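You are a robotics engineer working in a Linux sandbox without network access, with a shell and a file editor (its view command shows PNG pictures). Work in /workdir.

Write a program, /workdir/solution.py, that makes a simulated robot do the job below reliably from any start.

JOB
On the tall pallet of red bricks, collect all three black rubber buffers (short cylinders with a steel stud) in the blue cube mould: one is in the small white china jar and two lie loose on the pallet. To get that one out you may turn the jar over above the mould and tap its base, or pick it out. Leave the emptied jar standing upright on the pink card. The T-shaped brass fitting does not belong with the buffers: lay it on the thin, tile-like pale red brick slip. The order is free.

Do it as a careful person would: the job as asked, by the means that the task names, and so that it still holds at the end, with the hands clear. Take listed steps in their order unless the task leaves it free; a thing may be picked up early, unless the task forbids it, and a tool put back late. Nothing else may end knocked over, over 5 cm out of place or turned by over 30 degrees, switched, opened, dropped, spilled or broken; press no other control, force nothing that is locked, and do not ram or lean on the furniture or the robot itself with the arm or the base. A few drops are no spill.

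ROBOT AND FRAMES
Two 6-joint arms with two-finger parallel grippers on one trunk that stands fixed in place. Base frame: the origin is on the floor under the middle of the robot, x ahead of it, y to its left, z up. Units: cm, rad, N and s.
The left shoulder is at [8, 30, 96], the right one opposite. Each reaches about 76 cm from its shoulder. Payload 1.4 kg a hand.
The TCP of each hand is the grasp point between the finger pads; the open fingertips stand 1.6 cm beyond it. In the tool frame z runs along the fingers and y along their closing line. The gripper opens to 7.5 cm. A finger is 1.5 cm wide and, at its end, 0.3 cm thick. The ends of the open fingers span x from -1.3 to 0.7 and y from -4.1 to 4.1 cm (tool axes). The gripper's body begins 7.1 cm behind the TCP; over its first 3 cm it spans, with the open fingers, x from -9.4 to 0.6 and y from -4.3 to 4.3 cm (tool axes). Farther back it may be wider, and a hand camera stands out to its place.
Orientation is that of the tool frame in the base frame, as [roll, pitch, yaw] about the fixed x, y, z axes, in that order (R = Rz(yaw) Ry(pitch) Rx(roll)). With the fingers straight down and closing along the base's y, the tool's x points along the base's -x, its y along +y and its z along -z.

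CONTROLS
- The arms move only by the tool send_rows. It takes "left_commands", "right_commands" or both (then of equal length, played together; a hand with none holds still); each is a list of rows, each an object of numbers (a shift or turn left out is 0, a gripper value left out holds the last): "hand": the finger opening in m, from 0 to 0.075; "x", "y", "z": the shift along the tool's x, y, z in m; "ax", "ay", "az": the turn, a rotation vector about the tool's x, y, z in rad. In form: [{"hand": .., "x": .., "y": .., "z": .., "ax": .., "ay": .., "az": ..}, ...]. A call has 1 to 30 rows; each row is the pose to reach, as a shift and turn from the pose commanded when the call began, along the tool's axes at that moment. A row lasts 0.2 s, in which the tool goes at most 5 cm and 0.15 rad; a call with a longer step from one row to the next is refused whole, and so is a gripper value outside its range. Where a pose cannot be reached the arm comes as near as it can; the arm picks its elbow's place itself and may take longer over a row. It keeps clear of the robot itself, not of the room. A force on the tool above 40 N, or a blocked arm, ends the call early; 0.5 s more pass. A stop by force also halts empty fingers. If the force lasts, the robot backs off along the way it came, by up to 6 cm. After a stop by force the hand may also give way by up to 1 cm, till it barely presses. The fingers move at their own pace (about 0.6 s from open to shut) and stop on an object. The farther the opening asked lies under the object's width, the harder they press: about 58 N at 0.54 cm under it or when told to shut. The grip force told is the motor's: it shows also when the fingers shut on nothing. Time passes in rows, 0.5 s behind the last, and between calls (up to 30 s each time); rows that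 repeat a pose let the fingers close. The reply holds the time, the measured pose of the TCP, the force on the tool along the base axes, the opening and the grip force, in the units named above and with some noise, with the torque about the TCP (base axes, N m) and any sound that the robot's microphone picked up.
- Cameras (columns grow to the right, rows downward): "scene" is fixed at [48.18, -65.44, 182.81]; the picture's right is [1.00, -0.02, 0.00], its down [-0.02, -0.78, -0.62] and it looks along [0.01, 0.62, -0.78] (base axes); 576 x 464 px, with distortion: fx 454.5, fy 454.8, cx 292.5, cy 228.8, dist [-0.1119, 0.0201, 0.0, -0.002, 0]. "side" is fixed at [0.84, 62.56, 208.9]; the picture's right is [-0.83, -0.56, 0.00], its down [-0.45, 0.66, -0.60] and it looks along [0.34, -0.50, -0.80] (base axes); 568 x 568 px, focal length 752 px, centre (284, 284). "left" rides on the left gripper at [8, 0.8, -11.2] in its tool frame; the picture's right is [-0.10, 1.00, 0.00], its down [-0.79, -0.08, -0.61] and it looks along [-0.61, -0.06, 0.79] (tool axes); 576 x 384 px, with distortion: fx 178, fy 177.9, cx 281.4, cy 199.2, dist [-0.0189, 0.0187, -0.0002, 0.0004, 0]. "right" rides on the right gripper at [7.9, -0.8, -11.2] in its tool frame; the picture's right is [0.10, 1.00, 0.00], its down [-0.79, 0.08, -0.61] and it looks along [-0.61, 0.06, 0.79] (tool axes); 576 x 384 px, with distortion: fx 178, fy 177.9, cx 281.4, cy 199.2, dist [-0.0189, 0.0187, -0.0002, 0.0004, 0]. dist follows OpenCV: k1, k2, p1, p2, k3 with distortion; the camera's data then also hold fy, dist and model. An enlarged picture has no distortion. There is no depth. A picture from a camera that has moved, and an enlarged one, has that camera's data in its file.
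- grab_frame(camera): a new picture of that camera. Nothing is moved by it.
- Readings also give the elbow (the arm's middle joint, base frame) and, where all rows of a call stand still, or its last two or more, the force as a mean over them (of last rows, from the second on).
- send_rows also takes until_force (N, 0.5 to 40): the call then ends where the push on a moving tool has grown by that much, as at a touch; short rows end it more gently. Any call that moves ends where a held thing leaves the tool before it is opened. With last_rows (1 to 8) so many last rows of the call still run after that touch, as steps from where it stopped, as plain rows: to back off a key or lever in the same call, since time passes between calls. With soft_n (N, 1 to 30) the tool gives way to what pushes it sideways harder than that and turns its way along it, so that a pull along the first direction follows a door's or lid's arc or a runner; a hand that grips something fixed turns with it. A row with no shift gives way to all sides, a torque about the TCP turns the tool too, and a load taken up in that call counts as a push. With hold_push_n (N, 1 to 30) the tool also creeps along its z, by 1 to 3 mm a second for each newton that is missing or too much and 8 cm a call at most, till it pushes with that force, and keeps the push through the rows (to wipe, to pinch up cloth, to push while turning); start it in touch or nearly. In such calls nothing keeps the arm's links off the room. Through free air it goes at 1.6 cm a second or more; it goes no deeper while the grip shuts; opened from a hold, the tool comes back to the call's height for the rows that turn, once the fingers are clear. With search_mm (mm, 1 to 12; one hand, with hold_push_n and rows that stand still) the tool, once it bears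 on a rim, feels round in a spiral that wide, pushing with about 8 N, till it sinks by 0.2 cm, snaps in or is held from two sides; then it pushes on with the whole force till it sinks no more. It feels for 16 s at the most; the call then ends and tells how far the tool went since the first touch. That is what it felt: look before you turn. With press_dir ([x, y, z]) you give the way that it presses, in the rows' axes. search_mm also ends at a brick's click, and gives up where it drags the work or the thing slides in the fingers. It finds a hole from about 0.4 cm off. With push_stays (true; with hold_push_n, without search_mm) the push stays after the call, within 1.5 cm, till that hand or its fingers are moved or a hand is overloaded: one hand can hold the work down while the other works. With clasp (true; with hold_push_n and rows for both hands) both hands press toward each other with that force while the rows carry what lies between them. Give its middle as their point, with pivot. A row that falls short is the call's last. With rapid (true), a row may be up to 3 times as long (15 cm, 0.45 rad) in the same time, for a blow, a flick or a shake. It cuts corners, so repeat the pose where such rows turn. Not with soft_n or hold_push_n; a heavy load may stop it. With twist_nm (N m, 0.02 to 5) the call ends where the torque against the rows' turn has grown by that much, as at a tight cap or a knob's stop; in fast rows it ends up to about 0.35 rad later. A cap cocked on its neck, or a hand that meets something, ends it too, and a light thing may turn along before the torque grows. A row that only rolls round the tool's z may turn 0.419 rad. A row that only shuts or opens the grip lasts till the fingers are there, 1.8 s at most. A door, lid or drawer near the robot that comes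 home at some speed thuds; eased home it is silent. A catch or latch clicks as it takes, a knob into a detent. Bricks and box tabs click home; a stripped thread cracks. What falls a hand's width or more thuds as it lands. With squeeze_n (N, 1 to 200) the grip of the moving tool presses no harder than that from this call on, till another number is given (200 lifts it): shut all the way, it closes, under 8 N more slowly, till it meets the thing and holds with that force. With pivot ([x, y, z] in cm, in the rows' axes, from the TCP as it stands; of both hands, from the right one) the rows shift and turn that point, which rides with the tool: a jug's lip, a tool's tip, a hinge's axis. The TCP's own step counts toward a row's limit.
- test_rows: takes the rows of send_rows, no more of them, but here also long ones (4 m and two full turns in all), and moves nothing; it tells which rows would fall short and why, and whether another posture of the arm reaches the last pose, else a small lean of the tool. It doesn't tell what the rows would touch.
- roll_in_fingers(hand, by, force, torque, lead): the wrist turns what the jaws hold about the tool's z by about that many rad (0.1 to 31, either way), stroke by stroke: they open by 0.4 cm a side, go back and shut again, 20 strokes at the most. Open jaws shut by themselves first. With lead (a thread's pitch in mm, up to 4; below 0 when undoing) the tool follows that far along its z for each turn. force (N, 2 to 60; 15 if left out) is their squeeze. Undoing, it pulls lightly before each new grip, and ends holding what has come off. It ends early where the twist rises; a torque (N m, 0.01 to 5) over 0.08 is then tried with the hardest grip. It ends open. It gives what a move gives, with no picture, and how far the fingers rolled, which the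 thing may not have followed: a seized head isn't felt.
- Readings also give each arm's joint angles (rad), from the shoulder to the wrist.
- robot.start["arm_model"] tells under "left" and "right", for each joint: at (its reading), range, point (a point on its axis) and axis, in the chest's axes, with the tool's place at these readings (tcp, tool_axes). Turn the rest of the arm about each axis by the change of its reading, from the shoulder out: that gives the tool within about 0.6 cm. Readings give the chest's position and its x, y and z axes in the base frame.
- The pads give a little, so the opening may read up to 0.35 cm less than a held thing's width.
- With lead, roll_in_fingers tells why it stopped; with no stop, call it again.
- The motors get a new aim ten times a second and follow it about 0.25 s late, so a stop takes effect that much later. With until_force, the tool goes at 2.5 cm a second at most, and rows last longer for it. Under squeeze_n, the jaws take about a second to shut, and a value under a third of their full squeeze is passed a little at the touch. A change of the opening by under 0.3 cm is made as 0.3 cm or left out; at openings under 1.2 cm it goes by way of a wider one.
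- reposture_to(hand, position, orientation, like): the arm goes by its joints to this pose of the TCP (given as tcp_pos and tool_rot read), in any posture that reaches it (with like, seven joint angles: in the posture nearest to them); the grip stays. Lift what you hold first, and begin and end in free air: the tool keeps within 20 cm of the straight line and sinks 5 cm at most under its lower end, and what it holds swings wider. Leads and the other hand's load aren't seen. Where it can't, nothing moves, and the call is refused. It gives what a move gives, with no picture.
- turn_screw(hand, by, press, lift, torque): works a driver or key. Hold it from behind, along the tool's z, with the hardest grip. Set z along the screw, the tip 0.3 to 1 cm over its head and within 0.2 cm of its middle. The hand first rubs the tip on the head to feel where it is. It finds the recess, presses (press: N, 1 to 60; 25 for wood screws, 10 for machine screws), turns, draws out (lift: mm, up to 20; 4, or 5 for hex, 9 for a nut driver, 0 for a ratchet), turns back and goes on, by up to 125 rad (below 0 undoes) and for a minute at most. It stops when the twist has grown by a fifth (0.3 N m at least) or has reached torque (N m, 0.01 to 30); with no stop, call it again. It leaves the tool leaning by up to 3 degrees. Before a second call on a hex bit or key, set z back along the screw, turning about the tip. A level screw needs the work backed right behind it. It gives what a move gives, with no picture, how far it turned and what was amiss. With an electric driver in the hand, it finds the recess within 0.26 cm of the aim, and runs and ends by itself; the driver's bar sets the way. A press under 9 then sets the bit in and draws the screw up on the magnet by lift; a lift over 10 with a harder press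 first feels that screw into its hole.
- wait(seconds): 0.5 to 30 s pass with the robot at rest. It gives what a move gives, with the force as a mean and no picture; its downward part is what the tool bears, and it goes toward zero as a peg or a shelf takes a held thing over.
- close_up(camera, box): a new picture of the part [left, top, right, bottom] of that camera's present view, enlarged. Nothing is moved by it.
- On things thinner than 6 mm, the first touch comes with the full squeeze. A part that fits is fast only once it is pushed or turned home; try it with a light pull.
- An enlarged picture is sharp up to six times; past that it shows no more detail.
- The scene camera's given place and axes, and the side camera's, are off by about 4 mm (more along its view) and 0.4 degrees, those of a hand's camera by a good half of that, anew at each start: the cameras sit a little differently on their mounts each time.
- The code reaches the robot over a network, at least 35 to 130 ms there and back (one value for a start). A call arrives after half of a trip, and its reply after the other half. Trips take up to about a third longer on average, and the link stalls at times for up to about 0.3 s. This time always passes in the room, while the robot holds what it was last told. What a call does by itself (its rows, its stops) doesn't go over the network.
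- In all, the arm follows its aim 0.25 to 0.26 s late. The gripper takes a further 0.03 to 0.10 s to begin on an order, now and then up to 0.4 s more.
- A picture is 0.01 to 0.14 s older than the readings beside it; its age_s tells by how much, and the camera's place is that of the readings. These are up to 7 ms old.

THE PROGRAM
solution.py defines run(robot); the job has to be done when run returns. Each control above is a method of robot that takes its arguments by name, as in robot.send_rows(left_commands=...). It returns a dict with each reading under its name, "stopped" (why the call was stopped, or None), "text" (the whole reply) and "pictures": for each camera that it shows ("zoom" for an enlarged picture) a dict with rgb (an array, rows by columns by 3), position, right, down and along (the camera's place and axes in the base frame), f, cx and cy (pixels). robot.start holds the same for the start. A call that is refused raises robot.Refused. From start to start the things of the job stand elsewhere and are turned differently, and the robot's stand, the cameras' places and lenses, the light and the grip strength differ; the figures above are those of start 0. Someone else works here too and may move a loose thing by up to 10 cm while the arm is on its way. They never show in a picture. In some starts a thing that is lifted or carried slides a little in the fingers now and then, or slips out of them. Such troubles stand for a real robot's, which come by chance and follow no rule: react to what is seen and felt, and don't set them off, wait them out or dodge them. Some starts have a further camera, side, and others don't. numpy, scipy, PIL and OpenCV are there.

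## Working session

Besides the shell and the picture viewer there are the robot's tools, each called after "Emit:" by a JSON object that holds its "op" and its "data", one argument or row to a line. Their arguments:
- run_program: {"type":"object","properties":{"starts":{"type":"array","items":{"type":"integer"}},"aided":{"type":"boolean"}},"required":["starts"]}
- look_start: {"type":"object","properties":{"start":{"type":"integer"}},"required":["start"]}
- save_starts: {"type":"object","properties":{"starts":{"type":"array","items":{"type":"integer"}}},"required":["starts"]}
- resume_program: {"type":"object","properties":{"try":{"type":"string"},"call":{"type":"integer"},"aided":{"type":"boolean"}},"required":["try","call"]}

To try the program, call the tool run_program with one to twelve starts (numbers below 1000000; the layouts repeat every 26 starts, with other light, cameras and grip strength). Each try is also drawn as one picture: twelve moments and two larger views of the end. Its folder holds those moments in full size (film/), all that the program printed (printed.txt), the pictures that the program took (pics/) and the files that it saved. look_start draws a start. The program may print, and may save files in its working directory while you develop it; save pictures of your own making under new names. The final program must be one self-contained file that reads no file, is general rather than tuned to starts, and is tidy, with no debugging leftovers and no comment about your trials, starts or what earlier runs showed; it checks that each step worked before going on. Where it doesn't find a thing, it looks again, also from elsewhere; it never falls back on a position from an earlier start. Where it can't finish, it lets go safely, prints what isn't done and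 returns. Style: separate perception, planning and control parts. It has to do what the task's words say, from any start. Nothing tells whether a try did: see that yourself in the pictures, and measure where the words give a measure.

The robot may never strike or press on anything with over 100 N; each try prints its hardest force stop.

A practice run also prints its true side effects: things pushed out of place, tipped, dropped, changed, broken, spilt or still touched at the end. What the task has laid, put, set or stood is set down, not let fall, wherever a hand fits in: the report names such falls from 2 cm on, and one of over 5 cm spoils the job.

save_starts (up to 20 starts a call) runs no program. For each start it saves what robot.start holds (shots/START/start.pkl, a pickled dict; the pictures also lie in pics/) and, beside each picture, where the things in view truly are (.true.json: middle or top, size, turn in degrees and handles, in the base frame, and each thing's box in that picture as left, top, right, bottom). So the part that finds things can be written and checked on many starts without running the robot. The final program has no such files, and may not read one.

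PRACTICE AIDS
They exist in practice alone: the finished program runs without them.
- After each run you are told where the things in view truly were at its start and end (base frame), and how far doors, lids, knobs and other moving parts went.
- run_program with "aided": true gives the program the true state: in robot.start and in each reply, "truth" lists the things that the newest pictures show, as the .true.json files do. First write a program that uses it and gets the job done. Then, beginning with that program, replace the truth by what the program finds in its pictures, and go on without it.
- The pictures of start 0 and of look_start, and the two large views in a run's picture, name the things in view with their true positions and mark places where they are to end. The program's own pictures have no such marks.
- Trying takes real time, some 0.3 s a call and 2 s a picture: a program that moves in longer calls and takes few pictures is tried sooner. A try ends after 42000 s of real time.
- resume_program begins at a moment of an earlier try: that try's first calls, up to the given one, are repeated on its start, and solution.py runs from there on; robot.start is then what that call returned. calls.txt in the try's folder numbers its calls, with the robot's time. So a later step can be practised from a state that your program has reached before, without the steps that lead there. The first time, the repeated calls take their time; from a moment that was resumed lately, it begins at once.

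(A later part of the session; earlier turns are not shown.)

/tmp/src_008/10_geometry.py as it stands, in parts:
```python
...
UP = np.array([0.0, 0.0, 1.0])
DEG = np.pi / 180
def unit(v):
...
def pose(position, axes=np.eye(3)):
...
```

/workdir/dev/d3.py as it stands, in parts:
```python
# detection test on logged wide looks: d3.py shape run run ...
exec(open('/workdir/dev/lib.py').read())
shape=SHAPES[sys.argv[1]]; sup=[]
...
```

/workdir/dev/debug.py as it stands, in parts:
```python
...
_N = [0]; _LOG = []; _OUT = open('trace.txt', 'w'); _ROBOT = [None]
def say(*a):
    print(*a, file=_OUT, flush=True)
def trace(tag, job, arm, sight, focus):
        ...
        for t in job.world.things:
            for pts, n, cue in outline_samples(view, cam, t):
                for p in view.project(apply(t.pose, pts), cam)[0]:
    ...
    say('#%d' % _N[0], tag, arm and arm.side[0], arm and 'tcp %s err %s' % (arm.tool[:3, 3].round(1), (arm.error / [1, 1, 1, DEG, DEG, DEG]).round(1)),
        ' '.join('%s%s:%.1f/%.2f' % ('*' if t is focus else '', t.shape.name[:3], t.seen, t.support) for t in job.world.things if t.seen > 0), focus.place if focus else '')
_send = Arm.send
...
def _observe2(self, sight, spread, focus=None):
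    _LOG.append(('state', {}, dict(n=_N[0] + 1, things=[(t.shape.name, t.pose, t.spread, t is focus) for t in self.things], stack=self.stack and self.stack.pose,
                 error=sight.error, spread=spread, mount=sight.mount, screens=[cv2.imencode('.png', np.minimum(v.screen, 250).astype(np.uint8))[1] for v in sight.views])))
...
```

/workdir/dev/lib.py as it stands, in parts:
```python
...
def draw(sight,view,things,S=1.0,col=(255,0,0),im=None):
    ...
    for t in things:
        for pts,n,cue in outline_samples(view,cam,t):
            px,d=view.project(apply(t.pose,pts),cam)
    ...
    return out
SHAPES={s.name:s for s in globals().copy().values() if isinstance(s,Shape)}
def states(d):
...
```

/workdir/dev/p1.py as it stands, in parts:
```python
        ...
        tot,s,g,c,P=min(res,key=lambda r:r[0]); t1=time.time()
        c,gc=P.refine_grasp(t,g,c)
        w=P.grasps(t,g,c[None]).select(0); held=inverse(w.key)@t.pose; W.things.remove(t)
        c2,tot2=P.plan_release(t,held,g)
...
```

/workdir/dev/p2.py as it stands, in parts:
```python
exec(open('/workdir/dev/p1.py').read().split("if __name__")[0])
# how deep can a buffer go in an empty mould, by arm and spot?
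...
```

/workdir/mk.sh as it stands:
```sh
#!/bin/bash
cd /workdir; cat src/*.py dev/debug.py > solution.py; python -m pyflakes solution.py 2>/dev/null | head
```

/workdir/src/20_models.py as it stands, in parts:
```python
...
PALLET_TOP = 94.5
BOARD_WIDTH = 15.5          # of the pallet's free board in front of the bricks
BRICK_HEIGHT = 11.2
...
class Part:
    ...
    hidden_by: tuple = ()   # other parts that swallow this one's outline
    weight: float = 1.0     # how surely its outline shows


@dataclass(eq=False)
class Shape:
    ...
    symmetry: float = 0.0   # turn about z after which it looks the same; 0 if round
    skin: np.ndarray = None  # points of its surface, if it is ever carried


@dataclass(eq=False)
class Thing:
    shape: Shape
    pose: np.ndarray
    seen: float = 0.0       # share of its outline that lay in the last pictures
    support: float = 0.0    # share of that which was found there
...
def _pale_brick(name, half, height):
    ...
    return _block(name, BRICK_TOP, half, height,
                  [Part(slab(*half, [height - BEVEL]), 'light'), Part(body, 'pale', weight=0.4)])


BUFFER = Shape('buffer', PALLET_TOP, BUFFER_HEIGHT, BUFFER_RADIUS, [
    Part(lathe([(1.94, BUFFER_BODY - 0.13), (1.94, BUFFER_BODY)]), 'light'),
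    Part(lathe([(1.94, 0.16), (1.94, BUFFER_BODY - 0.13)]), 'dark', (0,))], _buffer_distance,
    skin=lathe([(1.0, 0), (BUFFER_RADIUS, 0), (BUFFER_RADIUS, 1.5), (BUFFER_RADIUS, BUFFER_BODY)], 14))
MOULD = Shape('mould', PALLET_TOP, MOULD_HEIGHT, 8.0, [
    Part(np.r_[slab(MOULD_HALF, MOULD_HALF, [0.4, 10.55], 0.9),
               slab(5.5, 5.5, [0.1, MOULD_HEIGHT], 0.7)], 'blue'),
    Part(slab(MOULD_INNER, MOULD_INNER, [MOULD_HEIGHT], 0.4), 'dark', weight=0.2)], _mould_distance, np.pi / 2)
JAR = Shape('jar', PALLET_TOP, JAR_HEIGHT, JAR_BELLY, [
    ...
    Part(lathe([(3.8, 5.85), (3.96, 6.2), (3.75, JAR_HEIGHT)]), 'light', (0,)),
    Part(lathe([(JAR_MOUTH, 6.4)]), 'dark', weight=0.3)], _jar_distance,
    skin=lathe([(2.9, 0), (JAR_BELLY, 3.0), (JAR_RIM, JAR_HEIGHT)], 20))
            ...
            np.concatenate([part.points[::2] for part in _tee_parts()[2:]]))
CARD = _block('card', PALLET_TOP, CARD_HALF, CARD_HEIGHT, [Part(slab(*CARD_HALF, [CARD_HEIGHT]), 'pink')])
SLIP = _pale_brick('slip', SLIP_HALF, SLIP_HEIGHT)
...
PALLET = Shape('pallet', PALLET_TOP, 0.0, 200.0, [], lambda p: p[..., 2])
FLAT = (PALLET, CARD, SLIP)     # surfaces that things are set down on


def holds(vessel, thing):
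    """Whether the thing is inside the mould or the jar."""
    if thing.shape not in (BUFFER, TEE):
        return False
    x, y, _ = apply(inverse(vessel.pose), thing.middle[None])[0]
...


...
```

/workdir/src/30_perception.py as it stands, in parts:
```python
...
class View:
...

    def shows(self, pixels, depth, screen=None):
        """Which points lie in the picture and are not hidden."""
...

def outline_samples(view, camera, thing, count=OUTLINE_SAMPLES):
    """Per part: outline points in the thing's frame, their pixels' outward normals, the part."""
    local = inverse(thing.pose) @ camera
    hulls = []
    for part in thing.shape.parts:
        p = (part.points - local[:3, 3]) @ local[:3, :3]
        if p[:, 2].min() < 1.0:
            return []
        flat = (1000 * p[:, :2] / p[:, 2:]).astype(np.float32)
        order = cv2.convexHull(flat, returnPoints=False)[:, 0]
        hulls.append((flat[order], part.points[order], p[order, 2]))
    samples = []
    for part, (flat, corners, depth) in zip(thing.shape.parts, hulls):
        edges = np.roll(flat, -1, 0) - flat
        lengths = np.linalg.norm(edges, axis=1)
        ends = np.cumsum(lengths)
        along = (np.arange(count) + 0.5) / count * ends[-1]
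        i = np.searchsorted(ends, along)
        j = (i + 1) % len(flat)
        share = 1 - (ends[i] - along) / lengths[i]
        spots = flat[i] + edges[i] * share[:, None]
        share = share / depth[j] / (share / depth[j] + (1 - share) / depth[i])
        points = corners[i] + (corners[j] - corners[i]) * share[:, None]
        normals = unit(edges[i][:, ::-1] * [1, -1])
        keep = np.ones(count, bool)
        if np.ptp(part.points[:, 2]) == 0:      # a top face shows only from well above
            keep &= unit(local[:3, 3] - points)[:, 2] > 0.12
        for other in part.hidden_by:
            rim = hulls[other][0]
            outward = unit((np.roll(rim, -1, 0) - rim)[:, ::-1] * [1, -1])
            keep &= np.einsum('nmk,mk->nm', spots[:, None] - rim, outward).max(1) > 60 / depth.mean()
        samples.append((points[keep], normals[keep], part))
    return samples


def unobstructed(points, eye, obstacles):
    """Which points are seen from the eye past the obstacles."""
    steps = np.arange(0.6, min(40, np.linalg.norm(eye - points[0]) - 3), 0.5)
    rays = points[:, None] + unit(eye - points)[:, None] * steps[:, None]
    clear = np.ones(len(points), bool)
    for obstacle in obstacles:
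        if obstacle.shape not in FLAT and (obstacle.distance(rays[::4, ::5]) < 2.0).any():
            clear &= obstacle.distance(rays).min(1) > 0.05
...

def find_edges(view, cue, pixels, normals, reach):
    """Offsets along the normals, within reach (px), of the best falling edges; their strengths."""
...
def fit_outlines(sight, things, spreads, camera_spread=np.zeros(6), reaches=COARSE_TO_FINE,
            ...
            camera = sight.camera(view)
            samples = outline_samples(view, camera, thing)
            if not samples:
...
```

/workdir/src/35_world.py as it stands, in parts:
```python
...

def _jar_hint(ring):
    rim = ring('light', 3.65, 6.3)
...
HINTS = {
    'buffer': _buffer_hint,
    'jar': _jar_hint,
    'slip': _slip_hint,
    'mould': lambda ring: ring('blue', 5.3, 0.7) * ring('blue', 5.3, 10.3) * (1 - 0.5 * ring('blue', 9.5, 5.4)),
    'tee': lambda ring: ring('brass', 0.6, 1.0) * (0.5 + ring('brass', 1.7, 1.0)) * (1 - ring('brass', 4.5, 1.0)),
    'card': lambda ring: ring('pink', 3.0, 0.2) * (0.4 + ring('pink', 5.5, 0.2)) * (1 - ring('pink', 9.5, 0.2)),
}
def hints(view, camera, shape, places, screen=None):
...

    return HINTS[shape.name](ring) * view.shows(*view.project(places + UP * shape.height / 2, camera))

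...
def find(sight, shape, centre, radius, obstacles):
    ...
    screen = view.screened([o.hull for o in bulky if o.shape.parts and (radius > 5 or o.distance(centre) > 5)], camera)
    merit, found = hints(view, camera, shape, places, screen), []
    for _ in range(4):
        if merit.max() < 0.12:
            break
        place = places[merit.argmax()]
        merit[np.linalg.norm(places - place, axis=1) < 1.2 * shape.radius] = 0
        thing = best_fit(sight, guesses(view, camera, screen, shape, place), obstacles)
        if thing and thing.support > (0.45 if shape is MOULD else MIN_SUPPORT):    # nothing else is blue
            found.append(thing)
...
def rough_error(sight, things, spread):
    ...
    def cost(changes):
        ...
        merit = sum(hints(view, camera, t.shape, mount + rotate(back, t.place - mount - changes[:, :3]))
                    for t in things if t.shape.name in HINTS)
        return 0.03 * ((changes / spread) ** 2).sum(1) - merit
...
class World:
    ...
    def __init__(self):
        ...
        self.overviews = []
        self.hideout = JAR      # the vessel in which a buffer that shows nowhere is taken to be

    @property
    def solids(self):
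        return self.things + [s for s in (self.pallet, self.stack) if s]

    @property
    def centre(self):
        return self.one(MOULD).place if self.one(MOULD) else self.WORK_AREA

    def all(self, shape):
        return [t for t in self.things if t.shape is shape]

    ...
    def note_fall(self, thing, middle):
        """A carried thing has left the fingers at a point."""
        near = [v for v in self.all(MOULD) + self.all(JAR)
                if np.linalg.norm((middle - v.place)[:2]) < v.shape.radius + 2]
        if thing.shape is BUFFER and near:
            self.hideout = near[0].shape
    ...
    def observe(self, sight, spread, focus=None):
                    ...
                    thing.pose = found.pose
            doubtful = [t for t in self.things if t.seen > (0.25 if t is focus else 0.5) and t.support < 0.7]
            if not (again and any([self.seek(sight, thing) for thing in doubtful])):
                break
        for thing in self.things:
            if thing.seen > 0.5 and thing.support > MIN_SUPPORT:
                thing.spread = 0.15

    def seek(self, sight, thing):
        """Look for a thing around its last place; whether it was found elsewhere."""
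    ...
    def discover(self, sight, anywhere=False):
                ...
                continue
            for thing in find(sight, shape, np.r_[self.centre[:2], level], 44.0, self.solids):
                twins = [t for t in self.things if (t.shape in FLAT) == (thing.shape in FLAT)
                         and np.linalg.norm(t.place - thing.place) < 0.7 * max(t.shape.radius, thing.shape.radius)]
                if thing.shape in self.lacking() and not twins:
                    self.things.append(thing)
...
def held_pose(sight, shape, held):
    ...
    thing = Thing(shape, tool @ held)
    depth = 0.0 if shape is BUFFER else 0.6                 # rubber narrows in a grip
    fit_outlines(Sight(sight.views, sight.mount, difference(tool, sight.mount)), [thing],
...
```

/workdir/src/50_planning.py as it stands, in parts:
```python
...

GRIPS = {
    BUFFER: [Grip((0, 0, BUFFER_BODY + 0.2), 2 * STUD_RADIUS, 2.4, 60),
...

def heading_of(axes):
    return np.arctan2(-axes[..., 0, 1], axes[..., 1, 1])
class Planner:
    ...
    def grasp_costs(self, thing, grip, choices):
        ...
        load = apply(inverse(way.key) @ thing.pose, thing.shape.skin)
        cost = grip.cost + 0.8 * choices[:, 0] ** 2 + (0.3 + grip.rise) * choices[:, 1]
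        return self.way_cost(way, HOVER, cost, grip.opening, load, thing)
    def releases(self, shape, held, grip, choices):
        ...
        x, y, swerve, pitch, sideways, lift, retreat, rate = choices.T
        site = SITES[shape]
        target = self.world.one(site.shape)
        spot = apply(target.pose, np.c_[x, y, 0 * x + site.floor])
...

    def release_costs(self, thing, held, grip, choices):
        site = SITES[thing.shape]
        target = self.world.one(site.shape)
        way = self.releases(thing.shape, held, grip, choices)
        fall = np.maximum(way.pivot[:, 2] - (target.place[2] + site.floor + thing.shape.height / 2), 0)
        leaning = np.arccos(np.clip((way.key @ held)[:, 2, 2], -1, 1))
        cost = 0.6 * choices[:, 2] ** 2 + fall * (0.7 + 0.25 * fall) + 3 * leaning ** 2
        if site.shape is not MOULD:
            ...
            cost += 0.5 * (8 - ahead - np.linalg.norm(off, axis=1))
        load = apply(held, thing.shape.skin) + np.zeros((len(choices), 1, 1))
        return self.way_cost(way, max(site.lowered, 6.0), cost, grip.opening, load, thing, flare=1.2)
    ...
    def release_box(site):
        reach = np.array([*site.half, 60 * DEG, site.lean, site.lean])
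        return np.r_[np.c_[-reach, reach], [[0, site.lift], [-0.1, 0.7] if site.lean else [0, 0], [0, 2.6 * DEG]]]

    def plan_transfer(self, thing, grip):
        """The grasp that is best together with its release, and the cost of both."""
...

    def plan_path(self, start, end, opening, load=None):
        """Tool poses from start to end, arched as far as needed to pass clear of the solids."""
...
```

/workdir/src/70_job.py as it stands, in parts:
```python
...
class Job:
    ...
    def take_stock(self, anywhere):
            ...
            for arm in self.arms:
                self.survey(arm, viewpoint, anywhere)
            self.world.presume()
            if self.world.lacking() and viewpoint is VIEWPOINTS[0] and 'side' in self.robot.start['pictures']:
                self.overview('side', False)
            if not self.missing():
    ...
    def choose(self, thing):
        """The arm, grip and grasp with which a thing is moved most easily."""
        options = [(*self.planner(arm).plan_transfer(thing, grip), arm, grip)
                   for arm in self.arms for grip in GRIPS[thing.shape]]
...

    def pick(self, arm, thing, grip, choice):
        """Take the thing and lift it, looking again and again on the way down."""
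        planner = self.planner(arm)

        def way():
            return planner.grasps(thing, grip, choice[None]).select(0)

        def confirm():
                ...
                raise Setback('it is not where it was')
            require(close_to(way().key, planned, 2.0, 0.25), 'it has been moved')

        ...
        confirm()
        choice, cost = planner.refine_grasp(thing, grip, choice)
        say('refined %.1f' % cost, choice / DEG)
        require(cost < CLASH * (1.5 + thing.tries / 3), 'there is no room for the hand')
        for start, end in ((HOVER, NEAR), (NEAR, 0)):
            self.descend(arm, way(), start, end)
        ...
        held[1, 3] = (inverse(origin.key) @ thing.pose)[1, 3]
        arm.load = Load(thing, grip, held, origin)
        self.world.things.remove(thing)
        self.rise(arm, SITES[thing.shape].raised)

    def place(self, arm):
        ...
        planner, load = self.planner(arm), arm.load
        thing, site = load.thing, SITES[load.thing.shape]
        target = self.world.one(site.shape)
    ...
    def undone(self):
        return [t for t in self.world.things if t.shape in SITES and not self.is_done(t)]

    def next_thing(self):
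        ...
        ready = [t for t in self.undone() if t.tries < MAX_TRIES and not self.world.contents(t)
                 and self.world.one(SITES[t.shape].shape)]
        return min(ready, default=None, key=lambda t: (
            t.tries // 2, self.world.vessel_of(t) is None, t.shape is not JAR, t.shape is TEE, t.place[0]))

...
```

```bash
cd /workdir && cat > /tmp/e3.py <<'E'
exec(open('/workdir/dev/ed.py').read())
sub('src/20_models.py',
("BOARD_WIDTH = 15.5          # of the pallet's free board in front of the bricks","BOARD_WIDTH = 15.5          # of the pallet's free boards in front of the bricks and to their left"),
("""    weight: float = 1.0     # how surely its outline shows
""","""    weight: float = 1.0     # how surely its outline shows
    facing: np.ndarray = None   # a flat face shows only from this side
"""),
("""    skin: np.ndarray = None  # points of its surface, if it is ever carried
""","""    skin: np.ndarray = None     # points of its surface, if it is ever carried
    usual: 'Shape' = None       # if this is a toppled form: the usual one,
    rest: np.ndarray = None     # and the pose of that in this one's frame

    @property
    def kind(self):
        return self.usual or self
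"""),
("""    @property
    def place(self):
        return self.pose[:3, 3]
""","""    @property
    def kind(self):
        return self.shape.kind

    @property
    def place(self):
        return self.pose[:3, 3]
"""),
("[Part(slab(*half, [height - BEVEL]), 'light'), Part(body, 'pale', weight=0.4)])\n","""[Part(slab(*half, [height - BEVEL]), 'light', facing=UP), Part(body, 'pale', weight=0.4)])


def _toppled(shape, axes, symmetry):
    \"\"\"A shape as it rests when it is turned about its middle.\"\"\"
    rest = pose(-axes[:, 2] * shape.height / 2, axes)
    heights = apply(rest, shape.skin)[:, 2]
    rest = shifted(rest, -UP * heights.min())
    parts = [replace(part, points=apply(rest, part.points), facing=None if part.facing is None else axes @ part.facing)
             for part in shape.parts]
    return Shape(shape.name, shape.level, np.ptp(heights), 2.6, parts,
                 lambda p: shape.distance(apply(inverse(rest), p)), symmetry, apply(rest, shape.skin), shape, rest)
"""),
("[Part(slab(*CARD_HALF, [CARD_HEIGHT]), 'pink')]","[Part(slab(*CARD_HALF, [CARD_HEIGHT]), 'pink', facing=UP)]"),
("""    Part(lathe([(1.94, BUFFER_BODY - 0.13), (1.94, BUFFER_BODY)]), 'light'),
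    Part(lathe([(1.94, 0.16), (1.94, BUFFER_BODY - 0.13)]), 'dark', (0,))], _buffer_distance,
    skin=lathe([(1.0, 0), (BUFFER_RADIUS, 0), (BUFFER_RADIUS, 1.5), (BUFFER_RADIUS, BUFFER_BODY)], 14))
""","""    Part(lathe([(1.94, BUFFER_BODY - 0.13), (1.94, BUFFER_BODY)]), 'light', facing=UP),
    Part(lathe([(1.94, 0), (1.94, 0.16)]), 'light', facing=-UP),
    Part(lathe([(1.94, 0.16), (1.94, BUFFER_BODY - 0.13)]), 'dark', (0, 1))], _buffer_distance,
    skin=np.r_[lathe([(BUFFER_RADIUS, z) for z in (0, 1.5, BUFFER_BODY)], 16), [[0, 0, BUFFER_HEIGHT]]])
"""),
("    Part(slab(MOULD_INNER, MOULD_INNER, [MOULD_HEIGHT], 0.4), 'dark', weight=0.2)], _mould_distance, np.pi / 2)",
 "    Part(slab(MOULD_INNER, MOULD_INNER, [MOULD_HEIGHT], 0.4), 'dark', weight=0.2, facing=UP)],\n    _mould_distance, np.pi / 2)"),
("'dark', weight=0.3)], _jar_distance,","'dark', weight=0.3, facing=UP)], _jar_distance,"),
("""FLAT = (PALLET, CARD, SLIP)     # surfaces that things are set down on
""","""FLAT = (PALLET, CARD, SLIP)     # surfaces that things are set down on

LYING_BUFFER = _toppled(BUFFER, about(1, np.pi / 2), 2 * np.pi)
TEE_ON_BRANCH = _toppled(TEE, about(0, -np.pi / 2), np.pi)
TEE_ON_END = _toppled(TEE, about(1, np.pi / 2), 2 * np.pi)
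TOPPLED = {BUFFER: [LYING_BUFFER], TEE: [TEE_ON_BRANCH, TEE_ON_END]}
"""),
("    if thing.shape not in (BUFFER, TEE):","    if thing.kind not in (BUFFER, TEE):"))

cut('src/30_perception.py','    local = inverse(thing.pose) @ camera\n','def find_edges','''    local = inverse(thing.pose) @ camera
    hulls = {}
    for index, part in enumerate(thing.shape.parts):
        p = (part.points - local[:3, 3]) @ local[:3, :3]
        if p[:, 2].min() < 1.0:
            return []
        if part.facing is None or unit(local[:3, 3] - part.points.mean(0)) @ part.facing > 0.1:
            flat = (1000 * p[:, :2] / p[:, 2:]).astype(np.float32)
            order = cv2.convexHull(flat, returnPoints=False)[:, 0]
            hulls[index] = flat[order], part.points[order], p[order, 2]
    samples = []
    for index, (flat, corners, depth) in hulls.items():
        part = thing.shape.parts[index]
        edges = np.roll(flat, -1, 0) - flat
        lengths = np.linalg.norm(edges, axis=1)
        ends = np.cumsum(lengths)
        along = (np.arange(OUTLINE_SAMPLES) + 0.5) / OUTLINE_SAMPLES * ends[-1]
        i = np.searchsorted(ends, along)
        j = (i + 1) % len(flat)
        share = 1 - (ends[i] - along) / lengths[i]
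        spots = flat[i] + edges[i] * share[:, None]
        share = share / depth[j] / (share / depth[j] + (1 - share) / depth[i])
        points = corners[i] + (corners[j] - corners[i]) * share[:, None]
        normals = unit(edges[i][:, ::-1] * [1, -1])
        keep = np.ones(OUTLINE_SAMPLES, bool)
        for rim in (hulls[other][0] for other in part.hidden_by if other in hulls):
            outward = unit((np.roll(rim, -1, 0) - rim)[:, ::-1] * [1, -1])
            keep &= np.einsum('nmk,mk->nm', spots[:, None] - rim, outward).max(1) > 60 / depth.mean()
        samples.append((points[keep], normals[keep], part))
    return samples


def unobstructed(points, eye, obstacles):
    """Which points are seen from the eye past the obstacles."""
    steps = np.arange(0.6, min(40, np.linalg.norm(eye - points[0]) - 3), 0.5)
    rays = points[:, None] + unit(eye - points)[:, None] * steps[:, None]
    clear = np.ones(len(points), bool)
    for obstacle in obstacles:
        if obstacle.shape.height > 1 and (obstacle.distance(rays[::4, ::5]) < 2.0).any():
            clear &= obstacle.distance(rays).min(1) > 0.05
    return clear


''')
sub('src/30_perception.py',("def outline_samples(view, camera, thing, count=OUTLINE_SAMPLES):","def outline_samples(camera, thing):"),
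 ("outline_samples(view, camera, thing)","outline_samples(camera, thing)"))
sub('dev/debug.py',("outline_samples(view, cam, t)","outline_samples(cam, t)"),("(t.shape.name, t.pose, t.spread, t is focus)","(_name(t.shape), t.pose, t.spread, t is focus)"),
 ("t.shape.name[:3], t.seen","_name(t.shape)[:3] + _name(t.shape)[len(t.shape.name):], t.seen"),
 ("def say(","def _name(s): return s.name + ('' if s.usual is None else str(TOPPLED[s.usual].index(s) + 1))\ndef say("))
sub('dev/lib.py',("outline_samples(view,cam,t)","outline_samples(cam,t)"),("SHAPES={s.name:s for","SHAPES={s.name+('' if s.usual is None else str(TOPPLED[s.usual].index(s)+1)):s for"))

sub('src/35_world.py',
("""def _jar_hint(""","""def _lying_buffer_hint(ring):
    body = ring('light', 0.8, BUFFER_RADIUS)
    return ramp(ring('light', 3.6, 1.0) - body, 0.1, 1.2) * ramp(-ring('blue', 0.8, BUFFER_RADIUS), -0.5, 0)


def _jar_hint("""),
("""    'buffer': _buffer_hint,
    'jar': _jar_hint,
    'slip': _slip_hint,
    'mould': lambda""","""    BUFFER: _buffer_hint,
    LYING_BUFFER: _lying_buffer_hint,
    JAR: _jar_hint,
    SLIP: _slip_hint,
    MOULD: lambda"""),
("    'tee': lambda","    TEE: lambda"),("    'card': lambda","    CARD: lambda"),
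("HINTS[shape.name](ring)","HINTS.get(shape, HINTS[shape.kind])(ring)"),
("if t.shape.name in HINTS","if t.kind in HINTS"),
("""    merit, found = hints(view, camera, shape, places, screen), []
    for _ in range(4):
        if merit.max() < 0.12:
            break
""","""    merit, found = hints(view, camera, shape, places, screen), []
    for stack in (o for o in obstacles if o.shape is STACK):
        x, y, _ = apply(inverse(stack.pose), places).T
        merit[np.maximum(-x, y) > BOARD_WIDTH + 2] *= 0.3       # beside the pallet
    for attempt in range(8):
        if merit.max() < 0.12 or attempt > 3 and found:
            break
"""),
("return [t for t in self.things if t.shape is shape]","return [t for t in self.things if t.kind is shape]"),
("if thing.shape is BUFFER and near:","if thing.kind is BUFFER and near:"),
("""            doubtful = [t for t in self.things if t.seen > (0.25 if t is focus else 0.5) and t.support < 0.7]
""","""            doubtful = [t for t in self.things if t.seen > (0.25 if t is focus else 0.5)
                        and t.support < (0.9 if t is focus and t.kind in self.fallen else 0.7)]
"""),
("""                thing.spread = 0.15
""","""                steepness = unit(sight.views[0].camera[:3, 3] - thing.place)[2]
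                thing.spread = min(thing.spread, max(0.15, 0.12 / max(steepness, 0.12)))
"""),
("""        self.hideout = JAR """,'''        self.fallen = set()     # kinds of things that may have toppled
        self.hideout = JAR '''),
('''        """A carried thing has left the fingers at a point."""
''','''        """A carried thing has left the fingers at a point."""
        self.fallen.add(thing.kind)
'''))
cut('src/35_world.py','    def seek(','    def shows(','''    def find(self, sight, kind, centre, radius, obstacles):
        """Things of a kind, in all the forms that it may have taken; the likeliest first."""
        forms = [kind] + (TOPPLED.get(kind, []) if kind in self.fallen else [])
        found = [thing for form in forms for thing in find(sight, form, centre, radius, obstacles)]
        return sorted(found, key=lambda t: 0.03 * (t.shape is not kind) - t.support)

    def seek(self, sight, thing):
        """Look for a thing around its last place; whether it was found elsewhere."""
        vessel, contents = self.vessel_of(thing), self.contents(thing)
        if thing.shape is THICK_BRICK or vessel and vessel.shape is MOULD:
            return False
        others = [s for s in self.solids if s is not thing and s not in contents]
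        for found in self.find(sight, thing.kind, thing.place, 2.0 if vessel else 13.0, others):
            if found.kind is thing.kind and found.support > thing.support + (0.12 if found.shape is thing.shape else 0.05):
                for inmate in contents:
                    inmate.pose, inmate.spread = shifted(inmate.pose, found.place - thing.place), 0.6
                thing.shape, thing.pose, thing.spread = found.shape, found.pose, 0.6
                return True
        return False

''')
sub('src/35_world.py',
("for thing in find(sight, shape, np.r_[self.centre[:2], level], 44.0, self.solids):","for thing in self.find(sight, shape, np.r_[self.centre[:2], level], 44.0, self.solids):"),
("if thing.shape in self.lacking() and not twins:","if thing.kind in self.lacking() and not twins:"),
("depth = 0.0 if shape is BUFFER else 0.6 ","depth = 0.0 if shape.kind is BUFFER else 0.6 "))

cut('src/50_planning.py','GRIPS = {','def heading_of','''def _across(point, width, *quarters):
    """Grips from the given quarter turns: with ample room beside the fingers, or with little."""
    return [Grip(point, width, min(width + room, 7.0), 45, k * np.pi / 2, cost)
            for room, cost in ((2.4, 0.0), (1.3, 1.2)) for k in quarters]


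GRIPS = {
    BUFFER: [Grip((0, 0, BUFFER_BODY + 0.2), 2 * STUD_RADIUS, 2.4, 60),
             Grip((0, 0, BUFFER_BODY + 0.45), 2 * STUD_RADIUS, 1.7, 60, cost=2.0)],
    JAR: [Grip((0, side * (JAR_MOUTH + JAR_RIM) / 2, JAR_HEIGHT - 2.4), JAR_RIM - JAR_MOUTH, 3.0, 35, rise=1.7)
          for side in (-1, 1)],
    TEE: _across((0, 0.2, 0.3), 2 * TEE_REACH, 1, 3) + _across((0, 0.65, 0.3), TEE_REACH + TEE_RADIUS, 0, 2),
    LYING_BUFFER: _across((-0.9, 0, 0.6), 2 * BUFFER_RADIUS, 0, 2) + _across((0, 0, 0.6), BUFFER_HEIGHT, 1, 3),
    TEE_ON_BRANCH: _across((0, 0, 1.2), 2 * TEE_REACH, 1, 3) + _across((0, 0, 0.6), 2 * TEE_RADIUS - 0.2, 0, 2),
    TEE_ON_END: _across((0, 0.65, 1.2), TEE_REACH + TEE_RADIUS, 0, 2) + _across((0, 0.2, 1.2), 2 * TEE_RADIUS - 0.2, 1, 3),
}


@dataclass
class Site:
    """Where a kind of thing is set down, in the frame of the thing that receives it."""
    shape: Shape
    floor: float
    half: tuple             # how far off the site's middle it may be aimed
    bounds: tuple           # how far off it may come to rest
    lean: float             # how far it may lean when it is let go
    lift: float             # how high above the floor it may be let go
    raised: float           # how high it is lifted from where it stood
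    lowered: float          # from how high it comes down to the site
    mouth: float = np.inf   # how high above the floor it has to pass through the site's middle

    def bears(self, target, thing):
        """Whether a thing rests within the site."""
        off = apply(inverse(target.pose), thing.place[None])[0] - UP * self.floor
        return (np.abs(off) < [*self.bounds, 1.0]).all()


SITES = {
    BUFFER: Site(MOULD, MOULD_FLOOR, (2.8, 2.8), (5.0, 5.0), 50 * DEG, 4.8, HOVER, 12.0, MOULD_HEIGHT - MOULD_FLOOR),
    JAR: Site(CARD, CARD_HEIGHT, (2.0, 0.3), (4.2, 2.0), 10 * DEG, 0.0, 3.0, 3.0),
    TEE: Site(SLIP, SLIP_HEIGHT, (5.8, 2.2), (9.0, 4.6), 55 * DEG, 1.0, HOVER, 5.0),
}


def as_carried(shape, held):
    """The form in which a thing is set down, and its pose in the tool frame: a toppled tee is laid flat again."""
    return (TEE, held @ shape.rest) if shape.usual is TEE else (shape, held)


''')
sub('src/50_planning.py',
("        site = SITES[shape]\n","        site = SITES[shape.kind]\n"),
("""    def release_costs(self, thing, held, grip, choices):
        site = SITES[thing.shape]
        target = self.world.one(site.shape)
        way = self.releases(thing.shape, held, grip, choices)
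        fall = np.maximum(way.pivot[:, 2] - (target.place[2] + site.floor + thing.shape.height / 2), 0)
""","""    def release_costs(self, thing, held, grip, choices):
        site = SITES[thing.kind]
        target = self.world.one(site.shape)
        shape, held = as_carried(thing.shape, held)
        way = self.releases(shape, held, grip, choices)
        fall = np.maximum(way.pivot[:, 2] - (target.place[2] + site.floor + shape.height / 2), 0)
"""),
("+ 3 * leaning ** 2","+ 2.3 * (leaning / site.lean) ** 2"),
("load = apply(held, thing.shape.skin) + np.zeros","load = apply(held, shape.skin) + np.zeros"),
("[-0.1, 0.7] if site.lean else [0, 0]","[-0.1, 0.7 if site.lift else 0.1]"),
("cost = grip.cost + 0.8 * choices[:, 0] ** 2","cost = grip.cost + 0.8 * choices[:, 0] ** 2"))
cut('src/50_planning.py','    def plan_transfer(','    def plan_path(','''    def plan_transfer(self, thing, grip, near=None):
        """The best choice of a grasp together with its release, and the cost of both."""
        def cost(choices):
            total = self.grasp_costs(thing, grip, choices[:, :3])
            ok = total < RULED_OUT
            if ok.any():
                held = inverse(self.grasps(thing, grip, choices[ok, :3]).key) @ thing.pose
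                total[ok] += self.release_costs(thing, held, grip, choices[ok, 3:])
            return np.where(ok, total, RULED_OUT + total)

        return search(cost, *np.r_[self.GRASP_BOX, self.release_box(SITES[thing.kind])].T,
                      rounds=16 if near is None else 28, near=near)

    def plan_release(self, thing, held, grip, near=None):
        return search(lambda choices: self.release_costs(thing, held, grip, choices),
                      *self.release_box(SITES[thing.kind]).T, count=160, rounds=28 if near is None else 14, near=near)

''')
cut('src/70_job.py','        options = [(*self.planner(arm).plan_transfer','    def pick(','''        def plans(options):
            return sorted(((arm, grip, *self.planner(arm).plan_transfer(thing, grip, near))
                           for arm, grip, near, *_ in options), key=lambda plan: plan[3])

        arm, grip, choice, cost = plans(plans(itertools.product(self.arms, GRIPS[thing.shape], [None]))[:3])[0]
        say('choose', _name(thing.shape), thing.place, arm.side, GRIPS[thing.shape].index(grip), 'cost %.1f' % cost, choice[:3] / DEG)
        require(cost < CLASH * (2 + thing.tries), f'no hand gets at the {thing.shape.name}')
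        return arm, grip, choice

''')
sub('src/70_job.py',
("""        planner = self.planner(arm)

        def way():
            return planner.grasps(thing, grip, choice[None]).select(0)
""","""        planner, form = self.planner(arm), thing.shape

        def way():
            return planner.grasps(thing, grip, choice[None, :3]).select(0)
"""),
("require(close_to(way().key, planned, 2.0, 0.25), 'it has been moved')","require(thing.shape is form and close_to(way().key, planned, 2.0, 0.25), 'it has been moved')"),
("""        choice, cost = planner.refine_grasp(thing, grip, choice)
        say('refined %.1f' % cost, choice / DEG)
        require(cost < CLASH * (1.5 + thing.tries / 3), 'there is no room for the hand')
""","""        choice, cost = planner.plan_transfer(thing, grip, choice)
        say('refined %.1f %.1f' % (cost, planner.grasp_costs(thing, grip, choice[None, :3])[0]), choice[:3] / DEG)
        require(cost < CLASH * (2 + thing.tries), 'there is no room for the hand')
"""),
("""        arm.load = Load(thing, grip, held, origin)
        self.world.things.remove(thing)
        self.rise(arm, SITES[thing.shape].raised)
""","""        thing.shape, held = as_carried(form, held)
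        arm.load = Load(thing, grip, held, origin)
        self.world.things.remove(thing)
        self.rise(arm, SITES[thing.kind].raised)
"""),
("SITES[load.thing.shape]","SITES[load.thing.kind]"),("SITES[thing.shape]","SITES[thing.kind]"),
("if t.shape in SITES and","if t.kind in SITES and"),("SITES[t.shape].shape","SITES[t.kind].shape"),
("t.shape is not JAR, t.shape is TEE","t.kind is not JAR, t.kind is TEE"),
("""                self.survey(arm, viewpoint, anywhere)
            self.world.presume()
""","""                self.survey(arm, viewpoint, anywhere)
            if self.world.hideout is JAR or viewpoint is VIEWPOINTS[-1]:
                self.world.presume()
"""))
sub('dev/p1.py',("        c,gc=P.refine_grasp(t,g,c)\n","        c,tot=P.plan_transfer(t,g,c); c=c[:3]; gc=P.grasp_costs(t,g,c[None])[0]\n"))
E
python /tmp/e3.py && ./mk.sh; python dev/d3.py jar 009_start18 009_start20 009_start1 > /tmp/o1 & python dev/d3.py jar 009_start21 009_start24 009_start9 >/tmp/o2; wait; cat /tmp/o1 /tmp/o2;  python dev/d3.py buffer 009_start18 009_start20 009_start1 > /tmp/o1 & python dev/d3.py buffer 009_start21 009_start24 009_start9 >/tmp/o2; wait; cat /tmp/o1 /tmp/o2
```

```text
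009_start18 le:MISS2(0.8/0.63) ri:0.81 si:MISS6(0.5/0.37) ri:0.81 le:MISS11(0.9/0.70) sc:0.90 le:0.71 ri:0.90 si:MISS38(0.6/0.44) ri:0.98 le:MISS43(1.0/0.70)
009_start20 le:MISS2(1.0/0.64) ri:0.96 sc:MISS33(0.6/0.31) le:0.68 si:MISS38(1.0/0.68) le:0.75
009_start1 le:0.83 ri:0.93 sc:0.92 le:0.74 ri:0.91
14 [0.7  0.76 0.86]
009_start21 le:0.83 ri:0.97 sc:MISS37(0.7/0.53) le:MISS38(0.9/0.65)
009_start24 ri:0.81 ri:MISS15(0.7/0.40) ri:MISS20(0.8/0.88) ri:MISS47(0.5/1.00) sc:0.96 le:MISS50(0.5/0.48) ri:0.89 sc:0.96 le:MISS55(0.6/0.48) ri:0.89
009_start9 le:0.78 ri:0.96 sc:0.73 le:0.69 ri:0.95
12 [0.71 0.8  0.89]
009_start18 le:MISS2(0.5/0.43),MISS2(0.6/0.86),0.88 ri:MISS4(1.0/0.58),0.92 si:0.96,0.97 le:0.90 ri:MISS9(1.0/0.42) le:MISS11(1.0/0.18),0.89 ri:0.92,0.92 sc:MISS33(1.0/0.40) le:MISS34(0.6/0.38),FALSE34(0.73) ri:MISS36(1.0/0.50) ri:MISS41(1.0/0.43) le:MISS43(1.0/0.21),FALSE43(0.73)
009_start20 le:MISS2(1.0/0.26),0.97 ri:MISS4(1.0/0.39),0.68 le:FALSE43(0.67)
009_start1 le:0.93,0.95 ri:0.90 sc:FALSE40(0.70),FALSE40(0.68)
13 [0.8  0.9  0.92]
009_start21 le:MISS2(1.0/0.17),0.97,0.88
009_start24 le:0.95,0.96 ri:0.93,0.88
009_start9 le:0.92,0.91 ri:0.92 sc:FALSE36(0.80),FALSE36(0.68)
9 [0.88 0.91 0.92]
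```

```bash
cd /workdir && ls && wc -l src/*.py dev/*.py && cat mk.sh
```

```text
dev
mk.sh
pics
runs
shots
solution.py
src
start0
v
   142 src/10_geometry.py
   215 src/20_models.py
   258 src/30_perception.py
   318 src/35_world.py
    71 src/40_kinematics.py
   268 src/50_planning.py
   137 src/60_control.py
   354 src/70_job.py
    53 dev/base.py
    33 dev/c1.py
    17 dev/c2.py
    16 dev/c3.py
    16 dev/d1.py
    13 dev/d2.py
    22 dev/d3.py
    64 dev/debug.py
    25 dev/e1.py
    33 dev/e2.py
     9 dev/ed.py
    24 dev/f1.py
    22 dev/f2.py
    22 dev/h1.py
    82 dev/kin.py
    79 dev/lib.py
    14 dev/mont.py
    26 dev/p1.py
    14 dev/p2.py
    14 dev/sm.py
    12 dev/summ.py
    16 dev/t1.py
    43 dev/t2.py
    30 dev/t3.py
     8 dev/ts.py
    10 dev/tt.py
  2480 total
#!/bin/bash
cd /workdir; cat src/*.py dev/debug.py > solution.py; python -m pyflakes solution.py 2>/dev/null | head
```

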